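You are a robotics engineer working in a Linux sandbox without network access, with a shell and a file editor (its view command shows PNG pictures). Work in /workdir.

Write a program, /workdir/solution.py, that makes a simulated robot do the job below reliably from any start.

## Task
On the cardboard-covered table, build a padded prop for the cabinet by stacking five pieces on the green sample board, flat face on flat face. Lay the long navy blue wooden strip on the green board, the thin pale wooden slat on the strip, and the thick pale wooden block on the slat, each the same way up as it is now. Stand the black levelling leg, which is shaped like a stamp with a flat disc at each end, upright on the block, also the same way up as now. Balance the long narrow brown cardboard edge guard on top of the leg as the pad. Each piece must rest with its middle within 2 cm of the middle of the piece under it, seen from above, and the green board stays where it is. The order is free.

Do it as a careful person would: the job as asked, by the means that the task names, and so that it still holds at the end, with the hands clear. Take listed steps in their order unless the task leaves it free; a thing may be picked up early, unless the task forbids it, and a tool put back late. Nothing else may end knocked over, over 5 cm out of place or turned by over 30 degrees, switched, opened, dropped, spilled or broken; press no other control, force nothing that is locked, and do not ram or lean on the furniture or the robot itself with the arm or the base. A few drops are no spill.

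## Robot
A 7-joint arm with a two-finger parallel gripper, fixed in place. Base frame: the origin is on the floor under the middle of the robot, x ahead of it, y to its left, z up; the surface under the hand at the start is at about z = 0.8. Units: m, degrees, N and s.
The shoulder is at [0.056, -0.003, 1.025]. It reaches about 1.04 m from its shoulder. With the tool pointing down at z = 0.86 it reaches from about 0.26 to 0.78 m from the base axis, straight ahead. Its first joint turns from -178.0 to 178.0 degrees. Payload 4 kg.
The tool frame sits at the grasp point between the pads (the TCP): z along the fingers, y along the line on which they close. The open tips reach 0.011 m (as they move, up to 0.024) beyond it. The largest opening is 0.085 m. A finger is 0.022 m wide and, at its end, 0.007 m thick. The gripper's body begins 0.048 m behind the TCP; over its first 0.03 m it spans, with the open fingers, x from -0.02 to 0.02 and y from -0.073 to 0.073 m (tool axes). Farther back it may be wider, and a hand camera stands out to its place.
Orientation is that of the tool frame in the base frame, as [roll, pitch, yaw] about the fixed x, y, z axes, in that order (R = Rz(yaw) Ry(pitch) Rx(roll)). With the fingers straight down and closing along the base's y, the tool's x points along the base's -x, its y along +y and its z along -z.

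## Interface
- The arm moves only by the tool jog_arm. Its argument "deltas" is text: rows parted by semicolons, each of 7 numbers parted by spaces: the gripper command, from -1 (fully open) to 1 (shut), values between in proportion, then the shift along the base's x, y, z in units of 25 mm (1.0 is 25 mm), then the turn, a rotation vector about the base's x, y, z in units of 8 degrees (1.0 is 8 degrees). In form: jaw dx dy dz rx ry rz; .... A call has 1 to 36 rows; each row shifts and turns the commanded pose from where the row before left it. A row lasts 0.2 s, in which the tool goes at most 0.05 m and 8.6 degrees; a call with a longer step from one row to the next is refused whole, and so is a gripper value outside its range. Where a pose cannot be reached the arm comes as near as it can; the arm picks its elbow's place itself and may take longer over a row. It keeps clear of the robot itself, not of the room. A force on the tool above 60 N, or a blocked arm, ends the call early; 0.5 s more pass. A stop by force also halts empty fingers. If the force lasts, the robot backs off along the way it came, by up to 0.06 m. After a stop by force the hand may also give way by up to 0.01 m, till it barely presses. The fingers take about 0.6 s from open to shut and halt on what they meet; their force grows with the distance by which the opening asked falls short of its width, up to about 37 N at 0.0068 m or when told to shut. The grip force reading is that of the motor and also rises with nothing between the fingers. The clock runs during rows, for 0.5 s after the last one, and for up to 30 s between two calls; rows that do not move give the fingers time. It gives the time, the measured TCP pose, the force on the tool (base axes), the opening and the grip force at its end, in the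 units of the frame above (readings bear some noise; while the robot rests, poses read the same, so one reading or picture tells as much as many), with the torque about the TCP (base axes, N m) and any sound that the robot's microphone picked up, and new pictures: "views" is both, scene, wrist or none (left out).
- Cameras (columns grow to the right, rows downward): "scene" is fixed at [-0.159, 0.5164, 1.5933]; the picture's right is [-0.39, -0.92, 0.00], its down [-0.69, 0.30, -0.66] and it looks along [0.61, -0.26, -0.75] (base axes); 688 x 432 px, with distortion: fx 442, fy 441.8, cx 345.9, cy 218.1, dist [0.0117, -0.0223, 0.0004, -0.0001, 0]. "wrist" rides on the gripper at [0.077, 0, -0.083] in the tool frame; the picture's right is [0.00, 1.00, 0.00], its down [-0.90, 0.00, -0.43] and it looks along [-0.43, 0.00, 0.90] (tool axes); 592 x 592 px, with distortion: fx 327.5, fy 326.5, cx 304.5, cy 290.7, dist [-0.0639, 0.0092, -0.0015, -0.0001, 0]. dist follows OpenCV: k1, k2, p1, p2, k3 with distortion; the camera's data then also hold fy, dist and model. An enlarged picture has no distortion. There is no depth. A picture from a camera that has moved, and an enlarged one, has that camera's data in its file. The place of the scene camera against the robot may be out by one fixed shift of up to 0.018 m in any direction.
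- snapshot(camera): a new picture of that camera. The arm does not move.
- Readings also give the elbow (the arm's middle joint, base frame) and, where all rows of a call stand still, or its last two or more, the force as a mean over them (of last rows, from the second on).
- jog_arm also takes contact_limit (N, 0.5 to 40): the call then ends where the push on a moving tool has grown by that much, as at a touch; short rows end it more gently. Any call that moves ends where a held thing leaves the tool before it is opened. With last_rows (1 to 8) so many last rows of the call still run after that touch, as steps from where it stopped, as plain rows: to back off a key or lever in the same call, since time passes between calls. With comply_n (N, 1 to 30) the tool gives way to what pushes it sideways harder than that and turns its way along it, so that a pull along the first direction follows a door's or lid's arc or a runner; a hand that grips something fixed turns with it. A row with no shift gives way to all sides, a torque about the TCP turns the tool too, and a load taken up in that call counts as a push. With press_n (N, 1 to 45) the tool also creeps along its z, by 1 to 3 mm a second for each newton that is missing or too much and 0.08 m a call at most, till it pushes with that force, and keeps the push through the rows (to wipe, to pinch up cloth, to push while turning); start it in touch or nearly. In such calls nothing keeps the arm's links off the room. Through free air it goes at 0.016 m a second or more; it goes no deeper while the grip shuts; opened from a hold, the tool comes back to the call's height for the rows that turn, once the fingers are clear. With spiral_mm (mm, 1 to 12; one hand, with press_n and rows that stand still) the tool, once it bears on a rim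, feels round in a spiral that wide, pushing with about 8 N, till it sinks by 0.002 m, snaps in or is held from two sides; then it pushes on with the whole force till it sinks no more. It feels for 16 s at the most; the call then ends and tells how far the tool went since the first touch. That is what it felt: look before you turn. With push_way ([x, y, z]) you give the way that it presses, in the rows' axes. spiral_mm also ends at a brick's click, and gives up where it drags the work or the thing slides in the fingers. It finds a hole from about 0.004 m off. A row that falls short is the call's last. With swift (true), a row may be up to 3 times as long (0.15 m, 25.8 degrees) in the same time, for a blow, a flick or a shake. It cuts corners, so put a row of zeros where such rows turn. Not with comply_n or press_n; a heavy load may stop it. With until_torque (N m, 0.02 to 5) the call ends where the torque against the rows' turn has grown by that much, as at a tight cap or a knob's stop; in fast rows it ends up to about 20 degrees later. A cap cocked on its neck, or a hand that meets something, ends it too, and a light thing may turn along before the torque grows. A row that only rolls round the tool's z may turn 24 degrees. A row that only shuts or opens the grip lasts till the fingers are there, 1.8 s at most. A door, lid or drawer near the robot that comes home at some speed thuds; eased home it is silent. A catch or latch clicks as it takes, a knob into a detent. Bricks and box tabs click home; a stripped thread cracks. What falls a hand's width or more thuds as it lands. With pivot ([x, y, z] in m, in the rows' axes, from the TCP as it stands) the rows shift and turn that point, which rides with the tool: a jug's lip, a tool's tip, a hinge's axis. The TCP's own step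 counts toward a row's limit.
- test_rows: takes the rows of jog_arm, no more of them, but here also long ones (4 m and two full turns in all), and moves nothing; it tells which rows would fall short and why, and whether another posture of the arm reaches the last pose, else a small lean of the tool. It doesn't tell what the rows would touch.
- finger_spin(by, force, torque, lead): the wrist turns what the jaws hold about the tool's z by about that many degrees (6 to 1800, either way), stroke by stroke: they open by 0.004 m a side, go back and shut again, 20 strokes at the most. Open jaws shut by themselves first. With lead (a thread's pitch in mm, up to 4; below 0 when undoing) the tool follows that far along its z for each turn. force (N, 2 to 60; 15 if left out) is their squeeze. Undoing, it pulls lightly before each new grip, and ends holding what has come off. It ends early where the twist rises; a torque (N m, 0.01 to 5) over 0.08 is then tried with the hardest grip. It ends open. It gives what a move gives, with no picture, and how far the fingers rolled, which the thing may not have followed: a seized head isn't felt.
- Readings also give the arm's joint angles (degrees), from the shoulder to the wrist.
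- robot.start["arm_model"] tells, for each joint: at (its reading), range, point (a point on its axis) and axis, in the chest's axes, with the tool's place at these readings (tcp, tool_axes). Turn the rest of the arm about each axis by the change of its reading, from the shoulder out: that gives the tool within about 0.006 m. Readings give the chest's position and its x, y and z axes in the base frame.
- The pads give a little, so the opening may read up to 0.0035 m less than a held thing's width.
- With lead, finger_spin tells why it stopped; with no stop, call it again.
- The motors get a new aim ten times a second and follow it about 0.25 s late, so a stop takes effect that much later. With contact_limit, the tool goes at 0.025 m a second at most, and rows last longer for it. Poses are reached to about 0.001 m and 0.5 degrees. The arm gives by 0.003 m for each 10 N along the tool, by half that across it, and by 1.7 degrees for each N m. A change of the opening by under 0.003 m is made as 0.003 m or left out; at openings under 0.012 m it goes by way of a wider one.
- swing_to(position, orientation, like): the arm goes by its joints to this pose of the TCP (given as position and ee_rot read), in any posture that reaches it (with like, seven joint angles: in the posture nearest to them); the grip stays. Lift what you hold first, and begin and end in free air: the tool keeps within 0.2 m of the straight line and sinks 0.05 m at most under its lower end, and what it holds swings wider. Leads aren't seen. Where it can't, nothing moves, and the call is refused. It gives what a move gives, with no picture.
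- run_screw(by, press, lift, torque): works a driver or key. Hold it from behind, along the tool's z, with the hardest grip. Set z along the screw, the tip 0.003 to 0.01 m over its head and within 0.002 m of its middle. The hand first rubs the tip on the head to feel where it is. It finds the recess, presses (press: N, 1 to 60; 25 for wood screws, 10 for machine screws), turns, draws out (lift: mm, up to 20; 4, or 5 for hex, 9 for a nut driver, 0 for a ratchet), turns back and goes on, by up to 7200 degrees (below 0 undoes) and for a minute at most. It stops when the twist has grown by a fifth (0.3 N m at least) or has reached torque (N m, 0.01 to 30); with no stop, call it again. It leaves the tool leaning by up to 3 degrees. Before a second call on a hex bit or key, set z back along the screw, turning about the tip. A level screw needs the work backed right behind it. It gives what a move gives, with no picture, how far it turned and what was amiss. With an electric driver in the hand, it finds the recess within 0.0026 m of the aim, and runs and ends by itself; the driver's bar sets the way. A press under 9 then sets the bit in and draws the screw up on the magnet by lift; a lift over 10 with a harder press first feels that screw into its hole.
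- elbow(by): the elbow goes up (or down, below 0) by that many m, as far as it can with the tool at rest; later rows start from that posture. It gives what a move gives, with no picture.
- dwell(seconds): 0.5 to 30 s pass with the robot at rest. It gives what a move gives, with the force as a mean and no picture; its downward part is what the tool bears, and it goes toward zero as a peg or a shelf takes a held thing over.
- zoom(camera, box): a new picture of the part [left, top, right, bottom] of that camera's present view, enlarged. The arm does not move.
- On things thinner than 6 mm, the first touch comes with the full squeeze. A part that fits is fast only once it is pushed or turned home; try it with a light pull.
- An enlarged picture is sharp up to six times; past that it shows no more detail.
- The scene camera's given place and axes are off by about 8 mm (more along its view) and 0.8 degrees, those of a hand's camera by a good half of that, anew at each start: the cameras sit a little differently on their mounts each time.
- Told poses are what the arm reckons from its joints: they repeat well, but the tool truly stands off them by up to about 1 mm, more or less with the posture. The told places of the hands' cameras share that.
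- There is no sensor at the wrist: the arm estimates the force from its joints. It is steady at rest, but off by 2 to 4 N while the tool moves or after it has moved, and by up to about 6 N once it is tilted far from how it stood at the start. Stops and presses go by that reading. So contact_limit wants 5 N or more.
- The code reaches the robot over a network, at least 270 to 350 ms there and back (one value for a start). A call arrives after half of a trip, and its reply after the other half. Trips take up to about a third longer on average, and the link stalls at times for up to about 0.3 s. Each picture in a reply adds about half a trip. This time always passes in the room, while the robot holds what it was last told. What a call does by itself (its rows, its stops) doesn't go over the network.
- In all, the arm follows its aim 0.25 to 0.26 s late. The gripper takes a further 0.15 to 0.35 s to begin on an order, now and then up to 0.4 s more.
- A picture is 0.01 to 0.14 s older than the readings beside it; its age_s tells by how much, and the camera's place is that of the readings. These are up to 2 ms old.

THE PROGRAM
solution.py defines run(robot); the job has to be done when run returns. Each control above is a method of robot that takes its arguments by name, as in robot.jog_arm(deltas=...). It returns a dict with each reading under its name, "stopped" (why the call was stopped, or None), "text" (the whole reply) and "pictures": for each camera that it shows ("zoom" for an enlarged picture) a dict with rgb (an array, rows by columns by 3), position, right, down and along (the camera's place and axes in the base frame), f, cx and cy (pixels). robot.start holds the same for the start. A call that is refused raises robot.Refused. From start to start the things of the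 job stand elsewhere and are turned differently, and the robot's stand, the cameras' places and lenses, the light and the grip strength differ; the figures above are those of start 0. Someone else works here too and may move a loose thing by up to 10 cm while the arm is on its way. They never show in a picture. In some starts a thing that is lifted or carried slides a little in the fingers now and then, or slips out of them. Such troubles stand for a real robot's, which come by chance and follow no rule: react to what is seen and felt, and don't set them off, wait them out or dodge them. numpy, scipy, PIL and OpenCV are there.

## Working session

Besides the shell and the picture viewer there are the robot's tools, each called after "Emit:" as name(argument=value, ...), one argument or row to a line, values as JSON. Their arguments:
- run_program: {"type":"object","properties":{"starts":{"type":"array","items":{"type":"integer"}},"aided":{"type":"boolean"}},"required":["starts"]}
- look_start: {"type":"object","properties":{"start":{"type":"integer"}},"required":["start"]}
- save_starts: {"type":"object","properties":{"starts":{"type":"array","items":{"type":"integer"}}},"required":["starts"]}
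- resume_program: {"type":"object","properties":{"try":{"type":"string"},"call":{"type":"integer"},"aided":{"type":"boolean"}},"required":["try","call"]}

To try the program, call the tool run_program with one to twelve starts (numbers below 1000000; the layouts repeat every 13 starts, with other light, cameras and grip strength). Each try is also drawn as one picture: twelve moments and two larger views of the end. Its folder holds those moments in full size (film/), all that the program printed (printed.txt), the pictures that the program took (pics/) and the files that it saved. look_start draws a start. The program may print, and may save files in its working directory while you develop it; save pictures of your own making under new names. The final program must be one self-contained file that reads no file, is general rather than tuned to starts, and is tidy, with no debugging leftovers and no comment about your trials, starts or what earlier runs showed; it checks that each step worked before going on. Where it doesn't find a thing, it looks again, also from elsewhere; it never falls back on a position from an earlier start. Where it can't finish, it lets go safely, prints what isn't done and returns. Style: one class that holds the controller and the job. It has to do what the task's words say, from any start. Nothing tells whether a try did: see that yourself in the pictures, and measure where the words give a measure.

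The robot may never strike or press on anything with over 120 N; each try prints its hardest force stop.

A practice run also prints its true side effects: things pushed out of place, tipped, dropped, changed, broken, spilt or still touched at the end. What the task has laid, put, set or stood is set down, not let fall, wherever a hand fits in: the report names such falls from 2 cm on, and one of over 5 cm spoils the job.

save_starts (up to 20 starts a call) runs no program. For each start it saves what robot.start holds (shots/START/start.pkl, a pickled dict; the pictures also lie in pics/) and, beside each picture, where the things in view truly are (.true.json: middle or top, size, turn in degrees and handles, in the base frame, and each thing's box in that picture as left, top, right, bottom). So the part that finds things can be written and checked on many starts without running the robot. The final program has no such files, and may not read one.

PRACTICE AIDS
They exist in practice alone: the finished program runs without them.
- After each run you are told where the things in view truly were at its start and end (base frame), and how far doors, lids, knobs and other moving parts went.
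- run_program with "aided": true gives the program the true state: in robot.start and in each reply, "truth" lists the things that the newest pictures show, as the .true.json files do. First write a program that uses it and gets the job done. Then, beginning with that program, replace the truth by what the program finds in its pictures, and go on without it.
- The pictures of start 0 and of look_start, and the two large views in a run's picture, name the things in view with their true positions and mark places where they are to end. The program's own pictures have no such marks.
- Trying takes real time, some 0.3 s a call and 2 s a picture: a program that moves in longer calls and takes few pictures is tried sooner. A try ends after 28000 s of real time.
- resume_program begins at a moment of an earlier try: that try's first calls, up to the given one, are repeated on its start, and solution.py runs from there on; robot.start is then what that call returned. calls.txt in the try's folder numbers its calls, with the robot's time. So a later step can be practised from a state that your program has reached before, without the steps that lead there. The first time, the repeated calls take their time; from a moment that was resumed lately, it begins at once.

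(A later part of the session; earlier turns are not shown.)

View /workdir/v/g.png

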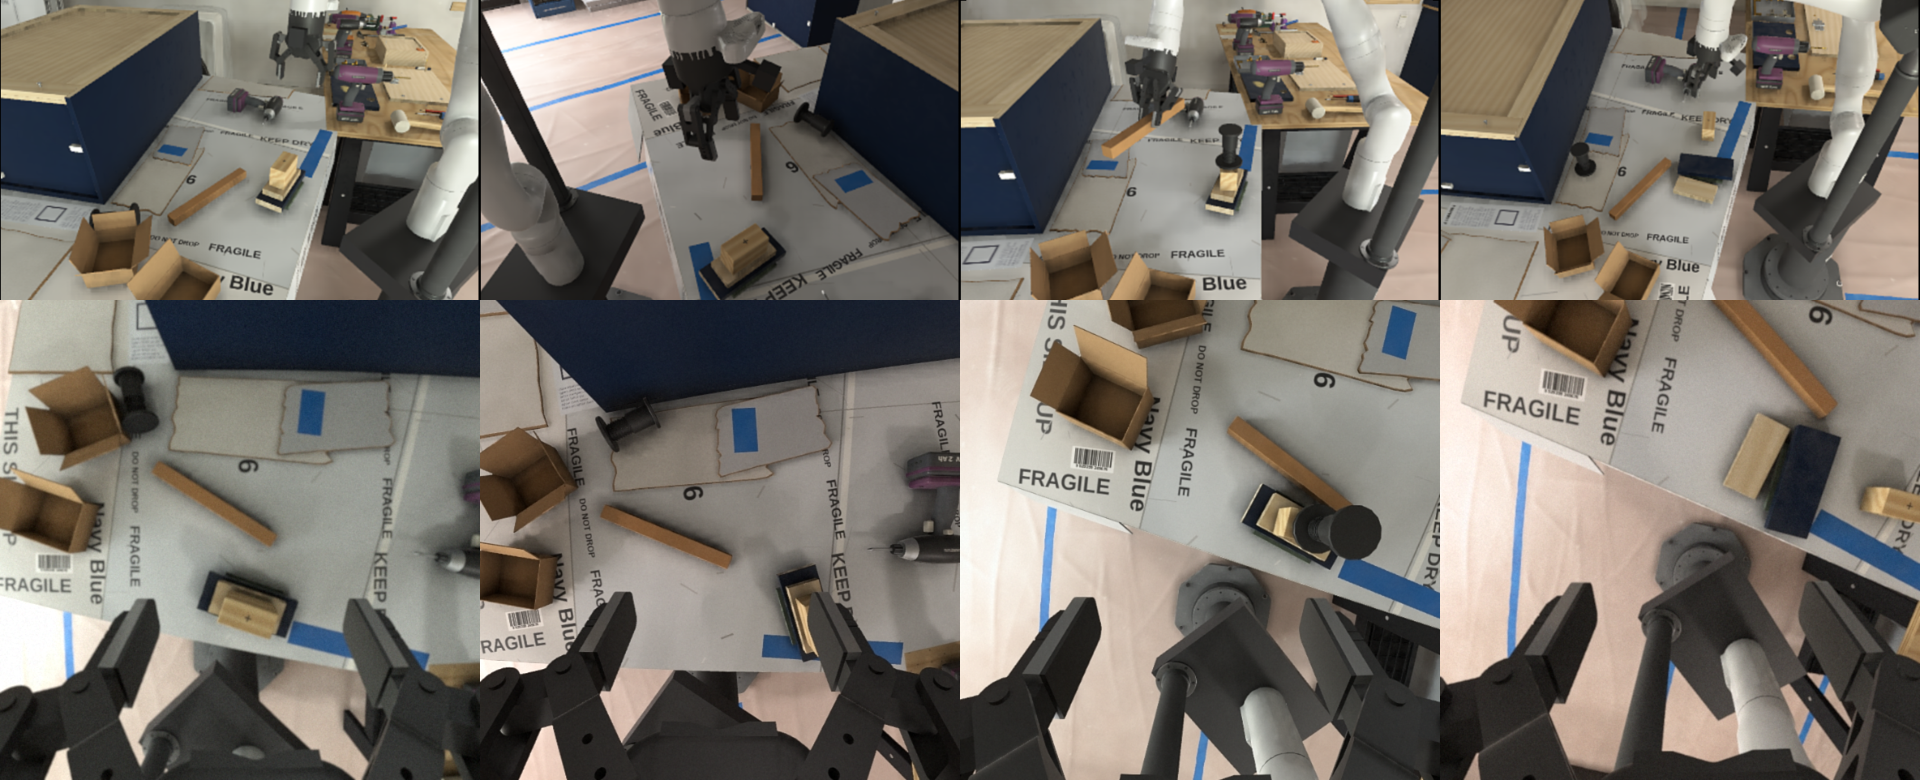

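```bash
cd /workdir && wc -l src/*.py && cat src/f_job.py
```

```text
  292 src/a_geom.py
  123 src/b_view.py
  178 src/c_fit.py
   44 src/d_room.py
   66 src/e_arm.py
  631 src/f_job.py
 1334 total

# ---------------------------------------------------------------- the job

class PropBuilder:
    """Drives the robot and builds the stack. A step that fails raises RuntimeError."""

    HOVER = 0.1  # the hand comes to a grip, and leaves it, along its own axis from this far
    # Views round the table: bearing, radius, height, yaw against the bearing, lean.
    SWEEP = [(0, 0.42, 1.18, 150, -5), (20, 0.46, 1.18, 90, 10), (25, 0.5, 1.2, 0, 22),
             (0, 0.5, 1.22, 0, 25), (-25, 0.5, 1.2, 0, 22), (-20, 0.46, 1.18, -90, 10)]

    def __init__(self, robot):
        self.robot = robot
        self.reading = robot.start
        self.arm = make_arm(robot.start)
        self.opening = FULL_OPENING  # as asked of the fingers
        self.mount, self.tint, self.level = np.eye(4), np.zeros(2), 0.8
        self.bearing = None  # of the middle of the work
        self.room = None
        self.leeway = 0.0  # how far a plan may reach into the room's map, which errs on the large side
        self.at = {}  # pose of each piece, as last seen
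        self.grasp = None  # the latest grip, which is the tool's pose in the piece's frame
        self.held = None  # name of the piece in the hand

    # ---- moving

    @property
    def tool(self):
        return tool_pose(self.reading)

    def jog(self, poses, look=False, **options):
        """Runs through the poses, one a row; tells whether a stop cut that short."""
        rows = []
        for shift, swing in map(difference, [self.tool] + poses, poses):
            row = (1 - 2 * self.opening / FULL_OPENING, *shift / 0.025, *np.degrees(swing) / 8)
            rows.append(" ".join(f"{value:.4f}" for value in row))
        while rows:
            batch, rows = rows[:36], rows[36:]
            if look and not rows:
                options["views"] = "wrist"
            self.reading = self.robot.jog_arm(deltas=";".join(batch), **options)
            self.check_hold()
            if self.reading["stopped"]:
                return True
        return False

    def move(self, target, look=False):
        """Goes straight to a pose through free air; with `look`, returns the view there."""
        if self.jog(path(self.tool, target, 0.04, ease=True) + [target], look):
            raise RuntimeError(f"the arm was stopped: {self.reading['stopped']}")
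        distance, angle = apart(self.tool, target)
        if distance > 0.012 or angle > 5:
            raise RuntimeError("the arm fell short of its aim")
        return self.view(self.reading) if look else None

    def set_opening(self, opening, look=False):
        self.opening = opening
        self.jog([self.tool] * 2, look)

    def fingers_empty(self):
        return self.reading["grasp_force"] < 3 or self.reading["grip_width"] < self.grasp.width - 0.01

    def check_hold(self):
        if self.held and (self.fingers_empty() or "left the tool" in (self.reading["stopped"] or "")):
            name, self.held = self.held, None
            del self.at[name]
            raise RuntimeError(f"the {name} slipped out of the fingers")

    def polar(self, bearing, radius, height):
        return np.r_[self.arm.pivots[0, :2] + radius * direction(bearing)[:2], height]

    def bearing_of(self, place):
        """Bearing and radius of a place, from the arm's first joint."""
        offset = place[:2] - self.arm.pivots[0, :2]
        return heading(offset), np.linalg.norm(offset)

    def staging(self, tool):
        """The pose high over the table from which the hand comes down to `tool`."""
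        bearing, radius = self.bearing_of(tool[:3, 3])
        if tool[2, 2] > -0.6:
            return pose(tool[:3, :3], self.polar(bearing, np.clip(radius, 0.45, 0.55), 1.13))
        return pose(tool_axes(heading(tool[:3, 1]) + 90, 0),
                    self.polar(bearing, np.clip(radius, 0.38, 0.47), 1.14))

    def rise(self):
        """Draws the hand up from between the things on the table."""
        if self.tool[2, 3] < 1.12:
            self.jog(path(self.tool, self.staging(self.tool), 0.04, ease=True))

    def swing(self, target):
        """Goes to a pose high over the table, into the posture with the elbow up. Where the
        swing there is refused, it goes by way of a pose farther out or with the fingers down."""
        self.rise()
        bearing, _ = self.bearing_of(target[:3, 3])
        stops = [shifted(target, out * direction(bearing)) for out in (0, 0.03, 0.06, 0.09)]
        stops.append(pose(tool_axes(heading(target[:3, 1]) + 90, 0), self.polar(bearing, 0.47, 1.14)))
        for stop in stops:
            joints = posture(self.arm, stop)
            with suppress(self.robot.Refused):
                if joints is not None:
                    self.reading = self.robot.swing_to(
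                        position=stop[:3, 3].tolist(), like=np.degrees(joints).tolist(),
                        orientation=Rotation.from_matrix(stop[:3, :3]).as_euler("xyz", True).tolist())
                    break
        if apart(self.tool, target)[0] > 0.012:
            self.move(target)

    # ---- looking

    def view(self, reading):
        view = make_view(reading, self.mount)
        balance(view, self.tint)
        return view

    def tour(self, stations):
        """Takes a picture at each station and returns the readings."""
        limit = 80  # beyond this bearing the arm would meet the mast
        poses = [pose(tool_axes(bearing + yaw, lean), self.polar(min(bearing, limit), radius, height))
                 for bearing, radius, height, yaw, lean in stations]
        self.swing(poses[0])
        self.opening = FULL_OPENING
        readings = []
        for target in poses:
            if not self.jog(path(self.tool, target, 0.045, ease=True) + [target] * 2, look=True):
                readings.append(self.reading)
        return readings

    def sweep(self, bearing):
        return self.tour([(bearing + station[0], *station[1:]) for station in self.SWEEP])

    def survey(self):
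        """Calibrates the hand camera, finds all pieces and maps what else is on the table."""
        scene = self.robot.start["pictures"]["scene"]
        self.bearing, _ = self.bearing_of(on_level(scene["position"], scene["along"], self.level))
        readings = []
        for offset in (0, 25, -25, 60, -60, 0):
            swept = self.bearing + (offset if self.missing() else 0)
            readings += self.sweep(swept)
            views = [self.view(reading) for reading in readings]
            self.mount, self.level = calibrate(views[-12:], self.level) or (self.mount, self.level)
            self.tint = table_tint(views)
            views = [self.view(reading) for reading in readings]
            self.review(views[-len(self.SWEEP):])
            if len(self.at) > 1:
                self.bearing, _ = self.bearing_of(np.mean(list(self.at.values()), 0)[:3, 3])
            if not self.missing() and abs(wrap(self.bearing - swept)) < 15:
                break
        self.require_all()
        self.room = map_room(views, self.level, self.at)

    def take_stock(self):
        """Looks at the place before the fingers from three sides, and farther afield if a piece
        is missing."""
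        bearing, radius = self.bearing_of(backed(self.tool, -0.15)[:3, 3])
        station = np.clip(radius - 0.12, 0.37, 0.5)
        lean = np.clip(np.degrees(np.arctan2(radius - station - 0.06, 0.45)) + 14, 5, 32)
        readings = self.tour([(bearing + a, station, 1.19, -a, lean) for a in (20, 0, -20)])
        for offset in (0, 30, -30, None):
            views = [self.view(reading) for reading in readings]
            self.review(views)
            self.check_way_up(views)
            if offset is None or not self.missing():
                break
            readings = self.sweep(self.bearing + offset)
        self.require_all()

    def missing(self):
        return [name for name in ORDER if name not in self.at]

    def require_all(self):
        if self.missing():
            raise LookupError("not found: " + ", ".join(self.missing()))

    def others(self, *names):
        return {name: frame for name, frame in self.at.items() if name not in names}

    def measure(self, name, guess, views, height=0.0015, tilt=0.4, reach=0.014):
        """Fits a piece that is at rest; a fit far from the guess has to be clearly better."""
        spin = 0.01 if name == "leg" and guess[2, 2] > 0.7 else 20
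        near, far = (fit(name, guess, views, self.others(name),
                         (0.05, 0.05, height, tilt, tilt, spin), span) for span in (0.004, reach))
        return far if far.overall > near.overall + 0.05 or far.match > near.match + 0.15 else near

    def review(self, views):
        """Measures the pieces again, from the top down, and searches for those that moved."""
        doubted = {}
        for name in sorted(self.at, key=lambda name: -self.at[name][2, 3]):
            found = self.measure(name, self.at[name], views, height=0.003)
            if found.match > 0.65 and found.support > 3:
                self.at[name] = found.frame
            elif found.visible > 6 and not self.load_on(name):
                doubted[name] = self.at.pop(name)
        for name in ORDER * 2:
            if name not in self.at:
                self.search(name, views, [doubted[name]] if name in doubted else [])

    def check_way_up(self, views):
        """The block's outline is the same upside down, but only its top bears a cross."""
        if "block" in self.at and not self.load_on("block"):
            frames = self.at["block"], self.at["block"] @ pose(turn("y", 180))
            on_top, beneath = (cross_shown(frame, views, self.others("block")) for frame in frames)
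            if on_top < 0.2 or (np.isnan(on_top) and beneath > 0.3):
                self.at["block"] = frames[1]

    def search(self, name, views, guesses):
        """Looks for a piece on the table and on the others, upright or fallen over."""
        floors = [(self.level + 0.002, self.polar(self.bearing, 0.55, 0), 0.6)]
        floors += [(top(other, frame), frame[:3, 3], 0.08) for other, frame in self.at.items()
                   if ORDER.index(other) < ORDER.index(name)]
        fits = [self.measure(name, guess, views, 0.003) for guess in guesses]
        for axes, floor in product(PIECES[name].stances, floors):
            for guess in candidates(name, views, axes, *floor):
                guesses.append(guess)
                fits.append(self.measure(name, guess, views, 0.003))
            if any(found.match > 0.8 and self.plausible(name, found) for found in fits):
                break
        else:
            fits += [self.measure(name, guess, views, 0.02, 12, 0.025) for guess in guesses]
        fits = [found for found in fits if self.plausible(name, found)]
        if fits:
            self.at[name] = max(fits, key=lambda found: found.match).frame

    def plausible(self, name, found):
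        """A good fit that sinks neither into the table nor into another piece."""
        points = to_outer(found.frame, PIECES[name].points)
        return (found.match > 0.62 and found.support > 5 and points[:, 2].min() > self.level - 0.008
                and self.piece_distance(points, self.others(name)) > -0.006)

    # ---- what lies where

    @staticmethod
    def piece_distance(points, pieces):
        return min((distance_to(PIECES[name].parts, to_inner(frame, points)).min()
                    for name, frame in pieces.items()), default=1.0)

    def load_on(self, name):
        """The pieces that lie on this one, and on those."""
        load = []
        for other, frame in self.others(name).items():
            if frame[2, 3] > self.at[name][2, 3] + 0.008 and self.piece_distance(
                    to_outer(frame, PIECES[other].points), {name: self.at[name]}) < 0.005:
                load += [other] + self.load_on(other)
        return load

    def seated(self, name, tolerance):
        """Whether a piece lies flat and centred on the one that belongs under it."""
        below = ORDER[ORDER.index(name) - 1]
        if name not in self.at or below not in self.at:
            return False
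        frame = self.at[name]
        return (gap(frame, self.at[below]) < tolerance and frame[2, 2] > 0.995
                and abs(bottom(name, frame) - top(below, self.at[below])) < 0.008)

    def next_piece(self):
        """The lowest piece that is not in its place; one that bears others gets more leeway."""
        for name in ORDER[1:]:
            if not self.seated(name, 0.016 if self.load_on(name) else 0.01):
                return name
        return None

    # ---- planning

    def clearance(self, tool, opening, pieces, floor):
        """Least distance of the hand from anything; fingertips may come close to `floor`."""
        tips, body = (to_outer(tool, points) for points in hand_points(opening))
        higher = {name: frame for name, frame in pieces.items() if top(name, frame) > floor + 0.003}
        return min(self.piece_distance(tips, higher), self.piece_distance(body, pieces),
                   room_distance(self.room, np.vstack([tips, body])).min() + self.leeway,
                   body[:, 2].min() - self.level, tips[:, 2].min() - self.level + 0.03)

    def follow(self, joints, poses, pieces):
        """Traces poses with the arm model: the last joint angles and a cost, or None."""
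        least = 90
        for tool in poses:
            joints = solve(self.arm, joints, tool, 6)
            if joints is None:
                return None
            pivots = forward(self.arm, joints)[1]
            least = min(least, slack(self.arm, joints), 400 * (mast_distance(pivots) - 0.095))
            forearm = np.linspace(pivots[3], pivots[5], 6)
            if least < 4 or min(self.piece_distance(forearm, pieces),
                                pivots[5, 2] - self.level) < 0.08:
                return None
        return joints, 3 * max(0, 1 - least / 22) ** 2

    @staticmethod
    def crowding(distance):
        """Cost of passing something at this distance."""
        return 4 * max(0, 1 - distance / 0.03) ** 2 if distance > 0.005 else np.inf

    def plan_picks(self, name, frame, pieces):
        """The best grips that the hand can reach without touching anything else."""
        picks, floor = [], bottom(name, frame)
        for tool, width, cost in grips(name, frame):
            opening = FULL_OPENING if tool[2, 2] > -0.6 else min(FULL_OPENING, width + 0.026)
            hover, staging = backed(tool, self.HOVER), self.staging(tool)
            poses = path(staging, hover, 0.04) + path(hover, tool, 0.025)
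            joints = posture(self.arm, staging)
            traced = joints is not None and self.follow(joints, poses, pieces)
            if traced:
                cost += traced[1] + self.crowding(
                    min(self.clearance(p, opening, pieces, floor) for p in poses))
< truncated lines 311-351 >
...           cost += self.crowding(min(
                self.clearance(backed(target @ pick.grip, back), pick.opening, pieces,
                               bottom(name, target)) for back in (0, 0.05, self.HOVER)))
            carry = cost < best.cost and self.plan_carry(name, pick, target, pieces)
            if carry and cost + carry[1] < best.cost:
                best = SimpleNamespace(name=name, pick=pick, target=target, targets=targets,
                                       height=carry[0], cost=cost + carry[1])
        return best if np.isfinite(best.cost) else None

    def replan(self, plan):
        """A new plan for the held piece, as it now sits in the fingers."""
        pick = SimpleNamespace(**vars(self.grasp))
        pick.tool, pick.joints = self.tool, np.radians(self.reading["joint angles"])
        plan = self.plan(self.held, [pick], plan.targets, self.others(self.held))
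        if plan is None:
            raise RuntimeError(f"the {self.held} has shifted too far in the fingers")
        return plan

    def finger_room(self, name, frame, pieces):
        """How far a piece at this pose stays from lying pieces, and from where the fingers
        will have to go to pick them up, seen from above."""
        least = 1.0
        for other, place in pieces.items():
            points = PIECES[other].points
            if ORDER.index(other) > ORDER.index(name) and other != "leg":
                reach = PIECES[other].size[1] / 2 + 0.04
                points = np.vstack([points, [(x, y, 0) for x in (-0.015, 0.015) for y in (-reach, reach)]])
            points = to_outer(place, points)
            points[:, 2] = frame[2, 3]
            least = min(least, self.piece_distance(points, {name: frame}))
        return least

    def stack_targets(self, name, pieces):
        """Poses on top of the stack, those in line with the piece below first."""
        rank = ORDER.index(name)
        below = self.at[ORDER[rank - 1]]
        loose = {other: frame for other, frame in pieces.items() if ORDER.index(other) > rank}
        targets = []
        for angle in range(0, 360, 15):
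            target = resting(name, turn("z", heading(below[:3, 0]) + angle), below[:3, 3],
                             top(ORDER[rank - 1], below))
            cost = 0.0
            if name not in ("leg", "guard"):
                cost = (angle % 180 > 0) + abs(direction(angle)[1]) + self.crowding(
                    self.finger_room(name, target, loose) + 0.002)
            if np.isfinite(cost):
                targets.append((target, cost))
        return targets

    def parking_targets(self, name, stance):
        """Roomy poses on plain table, within the area that the pieces covered at first."""
        pieces, board = self.others(name), self.at["board"]
        targets = []
        for bearing, radius in product(np.arange(-40, 41, 4) + self.bearing, np.arange(0.38, 0.66, 0.03)):
            place = self.polar(bearing, radius, 0)
            if cv2.pointPolygonTest(self.room.area, tuple(place[:2]), True) < 0.0:
                continue
            for yaw in range(0, 180, 30):
                target = resting(name, turn("z", bearing + yaw) @ stance, place, self.level)
                points = to_outer(target, PIECES[name].points)
                free = min(self.finger_room(name, target, pieces), room_distance(self.room, points).min(),
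                           np.linalg.norm((points - board[:3, 3])[:, :2], axis=1).min() - 0.085)
                cells = np.round((points - self.room.origin)[:, :2] / self.room.cell).astype(int)
                marked = (self.room.plain[tuple(cells.T)] < 0.005).mean()
                if free > 0.012:
                    targets.append((target, 4 * max(0, 1 - free / 0.07) ** 2 + 4 * marked
                                    + gap(target, self.at[name])))
        targets = sorted(targets, key=lambda target: target[1])[:18]
        return targets + [(pose(turn("z", 180) @ t[:3, :3], t[:3, 3]), cost) for t, cost in targets]

    def plan_stacking(self, name, frame, pieces):
        return self.plan(name, self.plan_picks(name, frame, pieces),
                         self.stack_targets(name, pieces), pieces)

    def plan_parking(self, name):
        """A way to put a piece aside. One that has fallen over goes, if it can, into a pose
        from which the next move can stack it."""
        frame, pieces = self.at[name], self.others(name)
        picks = self.plan_picks(name, frame, pieces)
        if frame[2, 2] > 0.7:
            return self.plan(name, picks, self.parking_targets(name, np.eye(3)), pieces)
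        fallback = None
        for stance in PIECES[name].stances:
            for target in self.parking_targets(name, stance):
                plan = gap(target[0], frame) > 0.03 and self.plan(name, picks, [target], pieces)
                if plan and self.plan_stacking(name, plan.target, pieces):
                    return plan
                fallback = fallback or plan
        return fallback

    def plan_step(self, name):
        """The next move that brings a piece nearer its place, if need be by clearing the way."""
        rank, frame = ORDER.index(name), self.at[name]
        load = set(self.load_on(ORDER[rank - 1]) + self.load_on(name)) - {name}
        if load:
            return self.plan_parking(max(load, key=lambda other: self.at[other][2, 3]))
        plan = self.plan_stacking(name, frame, self.others(name))
        if not plan and frame[2, 2] < 0.7:
            plan = self.plan_parking(name)
        least = plan.cost if plan else np.inf
        for other in ORDER[rank + 1:]:
            unhindered = least > 2.5 and self.plan_stacking(name, frame, self.others(name, other))
            parking = unhindered and unhindered.cost + 1.5 < least and self.plan_parking(other)
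            if parking and unhindered.cost + 1.2 + parking.cost / 3 < least:
                plan, least = parking, unhindered.cost + 1.2 + parking.cost / 3
        return plan

    def choose_plan(self, name):
        """Plans the next move, with as much room around other things as can be had."""
        for leeway in (0.005, 0.02, 0.04):
            self.leeway = leeway
            plan = self.plan_step(name)
            if plan:
                return plan
        raise RuntimeError(f"there is no clear way to move the {name}")

    # ---- handling

    def pick(self, plan):
        """Closes in on a piece, measuring it on the way, and grips it."""
        name, grasp = plan.name, SimpleNamespace(**vars(plan.pick), height=plan.height)
        self.swing(grasp.staging)
        self.grasp = grasp
        self.set_opening(grasp.opening)
        for back in (self.HOVER, 0.06) if name == "leg" else (self.HOVER, 0.075, 0.04):
            before = self.at[name]
            view = self.move(backed(before @ grasp.grip, back), look=True)
            found = self.measure(name, before, [view])
            if not agrees(found) or (back < self.HOVER and gap(before, found.frame) > 0.006):
                raise RuntimeError(f"the {name} is not where it was")
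            self.at[name] = found.frame
        grasp.tool = self.at[name] @ grasp.grip
        self.move(backed(grasp.tool, back))
        self.jog(path(self.tool, grasp.tool, 0.004) + [grasp.tool], contact_limit=8)
        if apart(self.tool, grasp.tool)[0] > 0.007:
            raise RuntimeError(f"the fingers met something on the way to the {name}")
        self.set_opening(grasp.width - CARD_SQUEEZE if name == "guard" else 0, look=True)
        if self.fingers_empty() or not -0.007 < self.reading["grip_width"] - grasp.width < 0.004:
            raise RuntimeError(f"the grip on the {name} has the wrong width")
        self.take_hold(name, self.view(self.reading))

    def take_hold(self, name, view):
        """Notes how the gripped piece sits between the pads. It still rests where it was
        measured, which tells by how much a fit of it as a held piece errs."""
        in_hand = np.linalg.inv(view.tool) @ self.at[name]
        in_hand[1, 3] = 0
        self.at[name], self.grasp.grip = view.tool @ in_hand, np.linalg.inv(in_hand)
        found = fit_held(name, self.grasp.grip, view)
        if not agrees(found) and name != "leg":
            raise RuntimeError(f"the {name} does not sit rightly in the fingers")
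        self.grasp.bias = np.linalg.inv(found.frame) @ self.at[name] if agrees(found) else np.eye(4)
        self.held = name

    def measure_held(self, view):
        """Finds whether the held piece has slid or pivoted. False if no pose fits the view."""
        name = self.held
        found = fit_held(name, self.grasp.grip, view)
        if found.overall < 0.8 or found.match < 0.4:
            best = max((fit_held(name, grip, view) for grip in slipped_grips(name, self.grasp.grip)),
                       key=lambda other: other.overall + other.match)
            found = best if best.overall + best.match > found.overall + found.match + 0.3 else found
        if agrees(found):
            self.grasp.grip = np.linalg.inv(found.frame @ self.grasp.bias) @ view.tool
        self.at[name] = view.tool @ np.linalg.inv(self.grasp.grip)
        return agrees(found)

    def held_as_planned(self, plan):
        distance, angle = apart(self.grasp.grip, plan.pick.grip)
        return distance < 0.012 and angle < 7

    def carry(self, plan):
        """Takes the held piece over its target and checks on the way that the support is
        still there. False if the piece has shifted so much that the plan no longer holds."""
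        view = self.move(at_height(self.tool, plan.height), look=True)
        self.measure_held(view)
        way = path(self.tool, at_height(plan.target @ self.grasp.grip, plan.height), 0.02)
        support, stops = ORDER[ORDER.index(self.held) - 1], {len(way) - 1}
        if bottom(self.held, plan.target) > self.level + 0.006:
            stops.update([i for i, tool in enumerate(way) if self.shows(support, tool, view)][-1:])
        for i in sorted(stops):
            if not self.held_as_planned(plan):
                break
            view = self.move(way[i], look=True)
            if self.measure_held(view) and self.shows(support, self.tool, view):
                found = self.measure(support, self.at[support], [view])
                if found.overall < 0.3 or gap(found.frame, self.at[support]) > 0.015:
                    raise RuntimeError(f"the {support} is not where it was")
        return self.held_as_planned(plan)

    def shows(self, name, tool, view):
        """Whether enough of a piece would show past the held one with the tool at this pose."""
        future = SimpleNamespace(**vars(view))
        future.camera = tool @ np.linalg.inv(view.tool) @ view.camera
        others = {**self.others(name), self.held: tool @ np.linalg.inv(self.grasp.grip)}
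        normals = outline(name, self.at[name], future, others)[1]
        return np.linalg.eigvalsh(normals[:, :2].T @ normals[:, :2]).min() > 8

    def lower(self, plan):
        """Lowers the held piece until it bears at the right height. False if it has shifted
        so much that the plan no longer holds."""
        touched = np.inf
        for _ in range(4):
            rest = plan.target @ self.grasp.grip
            self.move(shifted(rest, UP * np.clip(self.tool[2, 3] - rest[2, 3], 0.012, 0.025)))
            close, through = shifted(rest, 0.008 * UP), shifted(rest, -0.014 * UP)
            if not self.jog(path(self.tool, close, 0.0025) + path(close, through, 0.001),
                            contact_limit=6):
                raise RuntimeError(f"there is nothing under the {self.held}")
            early = self.tool[2, 3] - rest[2, 3]
            if early < 0.003 or (early < 0.009 and abs(self.tool[2, 3] - touched) < 0.002):
                return True
            touched = self.tool[2, 3]
            self.measure_held(self.move(shifted(self.tool, 0.008 * UP), look=True))
            if not self.held_as_planned(plan):
                return False
        raise RuntimeError(f"something is in the way under the {self.held}")

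    def let_go(self):
        self.held = None
        self.set_opening(self.grasp.opening)

    def transfer(self, plan):
        """Moves a piece as planned and checks how it came to rest."""
        name = plan.name
        self.pick(plan)
        for _ in range(5):
            if self.carry(plan) and self.lower(plan):
                break
            plan = self.replan(plan)
        else:
            raise RuntimeError(f"the {name} keeps shifting in the fingers")
        self.at[name] = plan.target
        self.let_go()
        view = self.move(backed(self.tool, self.HOVER), look=True)
        found = self.measure(name, plan.target, [view])
        if found.match < 0.4:
            raise RuntimeError(f"the {name} does not lie as it was put")
        self.at[name] = found.frame
        self.check_way_up([view])

    def clear_hand(self):
        """Puts a held piece back where it was picked up and draws the open hand away."""
        if self.held:
            origin, height = self.grasp.tool, max(self.tool[2, 3], self.grasp.height)
            for stop in (at_height(self.tool, height), at_height(origin, height),
                         at_height(origin, min(height, origin[2, 3] + 0.06))):
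                self.jog(path(self.tool, stop, 0.03, ease=True))
            self.jog(path(self.tool, at_height(self.tool, self.level), 0.002), contact_limit=6)
            del self.at[self.held]
        if self.grasp and self.opening < self.grasp.width:
            self.let_go()
        if self.tool[2, 3] < 1.1:
            self.jog(path(self.tool, backed(self.tool, 0.07), 0.01))

    # ---- the whole job

    def build(self):
        """Moves one piece after another; after any trouble, and at the end, looks over the table."""
        self.survey()
        sure = True
        for _ in range(20):
            try:
                if not sure or self.next_piece() is None:
                    self.clear_hand()
                    self.take_stock()
                name = self.next_piece()
                if name is None:
                    return
                self.transfer(self.choose_plan(name))
                sure = True
            except (RuntimeError, self.robot.Refused) as trouble:
                print(f"Looking again: {trouble}.")
                sure = False

    def run(self):
        try:
            self.build()
        except (LookupError, RuntimeError, self.robot.Refused) as trouble:
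            print(f"Stopping: {trouble}.")
        with suppress(RuntimeError, self.robot.Refused):
            self.clear_hand()
            self.rise()
        undone = [f"the {name} is not on the {below}" for below, name in zip(ORDER, ORDER[1:])
                  if not self.seated(name, 0.02)]
        print("Not done: " + "; ".join(undone) + "." if undone else "The prop is built.")


def run(robot):
    PropBuilder(robot).run()
```

```bash
cd /workdir && cat src/a_geom.py src/e_arm.py src/d_room.py
```

```text
"""Stacks strip, slat, block, levelling leg and edge guard on the green sample board.

The hand camera finds each piece by colour and measures it by fitting its known
outline. Grips and paths are chosen by reach and clearance, and every step is
checked by sight or touch before the next one begins.
"""
from contextlib import suppress
from functools import lru_cache
from itertools import product
from types import SimpleNamespace

import cv2
import numpy as np
from scipy import ndimage
from scipy.optimize import least_squares
from scipy.spatial.transform import Rotation

UP = np.array([0.0, 0.0, 1.0])


# ---------------------------------------------------------------- poses (4 x 4)

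def turn(axis, degrees):
    """Rotation matrix about the axis 'x', 'y' or 'z'."""
    return rotation(np.eye(3)["xyz".index(axis)] * np.radians(degrees))


def rotation(vector):
    return cv2.Rodrigues(np.asarray(vector, float))[0]


def rotation_vector(matrix):
    return Rotation.from_matrix(matrix).as_rotvec()


def pose(axes=np.eye(3), place=(0, 0, 0)):
    result = np.eye(4)
    result[:3, :3], result[:3, 3] = axes, place
    return result


def shifted(frame, shift):
    return pose(frame[:3, :3], frame[:3, 3] + shift)


def at_height(frame, height):
    return shifted(frame, UP * (height - frame[2, 3]))


def to_outer(frame, points):
    return points @ frame[:3, :3].T + frame[:3, 3]


def to_inner(frame, points):
    return (points - frame[:3, 3]) @ frame[:3, :3]


def unit(vectors):
    return vectors / (np.linalg.norm(vectors, axis=-1, keepdims=True) + 1e-12)


def wrap(degrees, period=360):
    return (degrees + period / 2) % period - period / 2


def heading(vector):
    return np.degrees(np.arctan2(vector[1], vector[0]))


def direction(degrees):
    return turn("z", degrees)[:, 0]


def gap(first, second):
    """Distance between the origins of two poses, seen from above."""
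    return np.linalg.norm(first[:2, 3] - second[:2, 3])


def difference(start, end):
    """The shift, and the turn as a rotation vector, that lead from one pose to another."""
    return (end - start)[:3, 3], rotation_vector(end[:3, :3] @ start[:3, :3].T)


def apart(first, second):
    """Distance (m) and angle (degrees) between two poses."""
    shift, swing = difference(first, second)
    return np.linalg.norm(shift), np.degrees(np.linalg.norm(swing))


def path(start, end, step, ease=False):
    """Poses from `start` (left out) to `end`, at most `step` and 7.5 degrees apart."""
    distance, angle = apart(start, end)
    count = int(max(distance / step, angle / 7.5) * (1.5 if ease else 1)) + 1
    shares = np.arange(1, count + 1) / count
    shift, swing = difference(start, end)
    return [pose(rotation(s * swing) @ start[:3, :3], start[:3, 3] + s * shift)
            for s in (shares ** 2 * (3 - 2 * shares) if ease else shares)]


def tool_pose(reading):
    axes = Rotation.from_euler("xyz", reading["ee_rot"], degrees=True).as_matrix()
    return pose(axes, reading["position"])


def tool_axes(yaw, lean):
    """Fingers down, camera on the side `yaw`, fingertips leaning towards that side."""
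    return turn("z", yaw) @ turn("y", -lean) @ np.diag([1.0, -1.0, -1.0])


# ---------------------------------------------------------------- solids

def prism(outline, low, high):
    """Convex upright prism: corners, face planes, and edges with their two faces."""
    outline = np.asarray(outline, float)
    n = len(outline)
    side = np.roll(outline, -1, 0) - outline
    normals = np.vstack([unit(np.c_[side[:, 1], -side[:, 0], np.zeros(n)]), -UP, UP])
    corners = np.r_[np.c_[outline, np.full(n, low)], np.c_[outline, np.full(n, high)]]
    edges = []
    for i in range(n):
        j = (i + 1) % n
        edges += [(i, j, i, n), (n + i, n + j, i, n + 1), (j, n + j, i, j)]
    heights = corners @ normals.T
    on_face = heights > heights.max(0) - 1e-9
    return SimpleNamespace(corners=corners, normals=normals, offsets=heights.max(0),
                           middles=on_face.T @ corners / on_face.sum(0)[:, None],
                           edges=np.array(edges))


def box(x, y, z):
    (x0, x1), (y0, y1) = sorted(x), sorted(y)
    return prism([(x0, y0), (x1, y0), (x1, y1), (x0, y1)], *z)


def cylinder(radius, low, high):
    return prism([radius * direction(a)[:2] for a in range(0, 360, 20)], low, high)


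def distance_to(parts, points):
    """Signed distance from a solid (a lower bound off its corners)."""
    return np.min([(points @ p.normals.T - p.offsets).max(-1) for p in parts], 0)


def first_hit(parts, origin, rays):
    """How many ray lengths from the origin each ray meets the solid (inf if never)."""
    hit = np.full(len(rays), np.inf)
    for part in parts:
        rate = rays @ part.normals.T + 1e-12
        reach = (part.offsets - part.normals @ origin) / rate
        enter = np.where(rate < 0, reach, 0).max(1)
        leave = np.where(rate > 0, reach, np.inf).min(1)
        hit = np.where(enter < leave, np.minimum(hit, enter), hit)
    return hit


def edge_points(parts, step):
    """Points along all edges of a solid."""
    points = []
    for part in parts:
        for a, b in part.corners[part.edges[:, :2]]:
            points.append(np.linspace(a, b, int(np.linalg.norm(b - a) / step) + 2))
    return np.unique(np.vstack(points).round(4), axis=0)


def make_piece(size, colour, spread, parts=None, bare_faces=(), fallen=()):
    """`bare_faces` lack the piece's colour; `fallen` are the other ways in which it can lie."""
    half = np.array(size) / 2
    parts = parts or [box(*zip(-half, half))]
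    return SimpleNamespace(size=size, parts=parts, points=edge_points(parts, 0.015),
                           colour=np.array(colour), spread=np.array(spread),
                           bare_faces=list(bare_faces), stances=[np.eye(3), *fallen])


# From the bottom of the stack up. A piece's frame lies in its middle, x along it and
# z up. Colours are log brightness, log red/green and log blue/green against the table.
PIECES = {
    "board": make_piece((0.12, 0.09, 0.012), (-0.5, -0.07, -0.135), (0.6, 0.045, 0.06)),
    "strip": make_piece((0.18, 0.076, 0.019), (-1.35, -0.1, 0.2), (0.5, 0.11, 0.14),
                        bare_faces=[1, 3]),
    "slat": make_piece((0.13, 0.06, 0.019), (-0.1, 0.10, -0.17), (0.65, 0.055, 0.08)),
    "block": make_piece((0.09, 0.044, 0.06), (-0.35, 0.165, -0.28), (0.7, 0.06, 0.08),
                        fallen=[turn("y", 90), turn("y", -90), turn("x", 90)]),
    "leg": make_piece((0.072, 0.072, 0.102), (-1.35, 0.015, -0.01), (0.55, 0.07, 0.08), [
        cylinder(0.036, -0.051, -0.044), cylinder(0.017, -0.044, -0.001),
        cylinder(0.020, -0.001, 0.045), cylinder(0.030, 0.045, 0.051)], fallen=[turn("y", 93.6)]),
    "guard": make_piece((0.27, 0.028, 0.026), (-0.65, 0.28, -0.34), (0.7, 0.075, 0.11)),
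}
ORDER = list(PIECES)


def bottom(name, frame):
    return to_outer(frame, PIECES[name].points)[:, 2].min()


def top(name, frame):
    return to_outer(frame, PIECES[name].points)[:, 2].max()


def resting(name, axes, place, level):
    """Pose of a piece with these axes that rests at `level` over `place`."""
    return pose(axes, (*place[:2], level - bottom(name, pose(axes))))


# ---------------------------------------------------------------- the hand

FULL_OPENING = 0.085
CARD_SQUEEZE = 0.0048  # the cardboard guard would give under the full grip


def tip_reach(opening):
    """How far the fingertips stand beyond the TCP; the fingers move on an arc."""
    return np.sqrt(0.0571 ** 2 - (opening / 2 - 0.005) ** 2) - 0.032


def gripper(opening):
    """Fingers, knuckles, links and palm in the tool frame."""
    half, tip = opening / 2, tip_reach(opening)
    parts = [box((-0.02, 0.02), (-0.04, 0.04), (-0.1, -0.055))]
    for s in (1, -1):
        parts += [
            box((-0.011, 0.011), (s * half, s * (half + 0.008)), (tip - 0.04, tip)),
            box((-0.011, 0.011), (s * half, s * (half + 0.015)), (tip - 0.04, tip - 0.012)),
            box((-0.015, 0.015), (s * half, s * (half + 0.032)), (tip - 0.058, tip - 0.037)),
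            box((-0.02, 0.02), (s * min(half, 0.03), s * 0.073), (-0.1, tip - 0.056))]
    return parts


WRIST_POINTS = edge_points([
    cylinder(0.046, -0.31, -0.095), box((-0.056, -0.03), (-0.017, 0.017), (-0.122, -0.082)),
    box((0.03, 0.097), (-0.02, 0.02), (-0.117, -0.083)),
    box((0.03, 0.078), (-0.046, 0.046), (-0.172, -0.132))], 0.025)


@lru_cache
def hand_points(opening):
    """Points on the fingertips, and on the rest of the hand."""
    points = np.vstack([edge_points(gripper(opening), 0.012), WRIST_POINTS])
    tips = points[:, 2] > tip_reach(opening) - 0.03
    return points[tips], points[~tips]


def backed(tool, distance):
    return shifted(tool, -distance * tool[:3, 2])


def grips(name, frame):
    """Ways to hold a piece: the tool's pose, the width between the pads, and a cost."""
    middle, options = frame[:3, 3], []
    if name == "leg":
        axis = frame[:3, 2]
        if axis[2] > 0.7:
            ways = [(direction(heading(middle) + a), abs(a) / 45) for a in range(-75, 76, 15)]
            leans = [(66, 0), (58, 0), (74, 0)]
        else:
            ways = [(-UP, 0)]
            leans = [(lean, flip) for lean in (58, 66, 74, 80, 92, 104, 116) for flip in (0, 180)]
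        for (way, cost), (lean, flip) in product(ways, leans):
            across = unit(np.cross(axis, way))
            axes = np.c_[np.cross(across, axis), across, axis] @ tool_axes(0, lean) @ turn("z", flip)
            options.append((backed(pose(axes, middle + 0.016 * axis), 0.006), 0.04,
                            cost + abs(lean - 66) / 20))
        return options
    size, upright = PIECES[name].size, np.abs(frame[2, :3]).argmax()
    down = -np.sign(frame[2, upright]) * frame[:3, upright]
    best_lean = 36 if name == "guard" else 0  # so that the camera sees the guard's far end
    for closing, sign, lean in product(range(3), (1, -1), (0, 12, 24, 36, 45, -15, -30, -45)):
        if closing == upright or size[closing] > FULL_OPENING - 0.006:
            continue
        across = sign * frame[:3, closing]
        axes = np.c_[np.cross(across, down), across, down] @ turn("y", lean)
        cos, corner = np.cos(np.radians(lean)), 0.011 * abs(np.sin(np.radians(lean)))
        depth = min((size[upright] / 2 - 0.003 - corner) / cos,
                    0.034 - (size[upright] / 2 + corner / 2) / cos)
        options.append((backed(pose(axes, middle), tip_reach(size[closing]) - depth),
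                        size[closing], abs(lean - best_lean) / 18))
    return options



def slipped_grips(name, grip):
    """What a grip may have become by a slip. The leg slides down until its top disc bears on
    the fingers, and then pivots until that lies flat; the others pivot and slide freely."""
    if name != "leg":
        return [shifted(grip @ pose(turn("y", pivot)), drop * UP)
                for pivot, drop in product(range(-36, 37, 12), (0, 0.012))]
    options, short = [], -grip[:2, 3] @ grip[:2, 2] / (grip[:2, 2] @ grip[:2, 2])
    for share in (1, 0.75, 0.5, 0.25, 0):
        pivot = -share * np.degrees(np.arcsin(grip[2, 2])) * np.sign(grip[2, 0])
        axes = grip[:3, :3] @ turn("y", pivot)
        height = 0.045 - (0.011 + 0.024 * abs(axes[2, 2])) / abs(axes[2, 0])
        options.append(backed(pose(axes, height * UP), short))
    return options

# ---------------------------------------------------------------- the arm

MAST = np.array([-0.055, 0.19])  # on the robot's stand, behind and to the left of the arm


def make_arm(start):
    model = start["arm_model"]
    chest = pose(np.array(start["chest axes"]).T, start["chest position"])
    return SimpleNamespace(
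        at=np.radians(model["at"]), limits=np.radians(model["range"]),
        pivots=to_outer(chest, np.array(model["point"])),
        axes=unit(np.array(model["axis"])) @ chest[:3, :3].T,
        tool=chest @ pose(np.array(model["tool_axes"]).T, model["tcp"]))


def forward(arm, joints):
    """The tool's pose, and each joint's pivot and axis."""
    turned, shift = np.eye(3), np.zeros(3)
    pivots, axes = np.empty((7, 3)), np.empty((7, 3))
    for i in range(7):
        pivots[i], axes[i] = turned @ arm.pivots[i] + shift, turned @ arm.axes[i]
        turned = turned @ rotation(arm.axes[i] * (joints[i] - arm.at[i]))
        shift = pivots[i] - turned @ arm.pivots[i]
    return pose(turned, shift) @ arm.tool, pivots, axes


def solve(arm, joints, tool, rounds, hold_swivel=False):
    """Joint angles that reach the pose by the least motion, or None."""
    for _ in range(rounds):
        now, pivots, axes = forward(arm, joints)
        miss = np.r_[(tool - now)[:3, 3], 0.3 * cv2.Rodrigues(tool[:3, :3] @ now[:3, :3].T)[0][:, 0]]
        if np.linalg.norm(miss) < 0.001:
            return joints
        slopes = np.c_[np.cross(axes, now[:3, 3] - pivots), 0.3 * axes].T
        slopes[:, 2] *= not hold_swivel
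        step = slopes.T @ np.linalg.solve(slopes @ slopes.T + 1e-4 * np.eye(6), miss)
        joints = joints + step * min(1, 0.3 / np.abs(step).max())
    return None


def slack(arm, joints):
    """Degrees to the nearest joint limit, or to a straight elbow or wrist."""
    room = np.r_[joints - arm.limits[:, 0], arm.limits[:, 1] - joints]
    return np.degrees(min(room.min(), joints[3] - 0.2, abs(joints[5]) + 0.1))


def mast_distance(pivots):
    """Distance of the middle line of upper arm and forearm from that of the mast."""
    line = np.linspace(pivots[[1, 3], :2], pivots[[3, 5], :2], 12)
    return np.linalg.norm(line - MAST, axis=-1).min()


def posture(arm, tool):
    """Joint angles for a pose with the elbow up and the forearm little twisted, or None."""
    bearing = heading(backed(tool, 0.3)[:3, 3] - arm.pivots[0])
    roll = wrap(heading(tool[:3, 1]) + 90 - bearing)
    options = []
    for bend in (60, -40):
        joints = solve(arm, np.radians([bearing, 15, 0, 95, 0, bend, roll]), tool, 40, True)
        if joints is not None:
            joints = np.radians(wrap(np.degrees(joints)))
            if slack(arm, joints) > 3:
                options.append(joints)
    return min(options, key=lambda joints: abs(joints[4]), default=None)


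# ---------------------------------------------------------------- the room

def map_room(views, level, pieces):
    """Distance from the other things on the table, and from marks and steps in its cover.

    A cell is empty if some view sees flat cardboard, tape or floor through it. What is
    left counts where it rises from the table, with a little room for overhanging flaps.
    """
    cell, shape = 0.01, (140, 140, 32)
    places = np.vstack([to_outer(frame, PIECES[name].points) for name, frame in pieces.items()])
    origin = np.r_[places.mean(0)[:2] - 0.7, level + cell]
    cells = np.moveaxis(np.indices(shape), 0, -1) * cell + origin
    empty, filled, marked = (np.zeros(shape, bool) for _ in range(3))
    for view in views:
        light, red, blue = cv2.split(view.colour)
        cardboard = (light > -0.65) & (np.abs(red - 0.01) < 0.07) & (np.abs(blue + 0.02) < 0.085)
        tape = (light > -0.95) & (red < -0.3) & (blue > 0.2)
        floor = (light > -0.4) & (blue > -0.12)
        patches, _ = ndimage.label(ndimage.binary_opening(cardboard | tape | floor))
        flat = (patches > 0) & (np.bincount(patches.ravel()) > 800)[patches]
        known = view.free.copy()
        for name, frame in pieces.items():
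            known *= 1 - covered(view, PIECES[name].parts, frame, 3)
        pixels = project(view, cells.reshape(shape[0], -1, 3))
        for verdict, mask in ((empty, flat), (filled, ~flat),
                              (marked, ndimage.binary_dilation(~flat, iterations=2))):
            verdict |= (sample(known * mask, pixels) > 0.9).reshape(shape)
    rising = np.logical_and.accumulate(~empty, axis=2) & filled[:, :, :1]
    rising &= rising[:, :, 1:2] & (np.linalg.norm(cells[..., :2], axis=-1) > 0.33)
    rising = ndimage.binary_opening(rising, np.ones((2, 2, 1)))
    flaps = ndimage.binary_dilation(rising & rising[:, :, 4:5], np.ones((3, 3, 1)))
    solid = rising | (flaps & filled & ~empty)
    return SimpleNamespace(
        origin=origin, cell=cell, area=cv2.convexHull(places[:, :2].astype(np.float32)),
        distance=(ndimage.distance_transform_edt(~solid) - 0.5) * cell,
        plain=ndimage.distance_transform_edt(~marked[:, :, 0]) * cell)


def room_distance(room, points):
    cells = (points - room.origin) / room.cell
    above = np.maximum(cells[:, 2] - room.distance.shape[2] + 1, 0) * room.cell
    return ndimage.map_coordinates(room.distance, cells.T, order=1, mode="nearest") + above
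```

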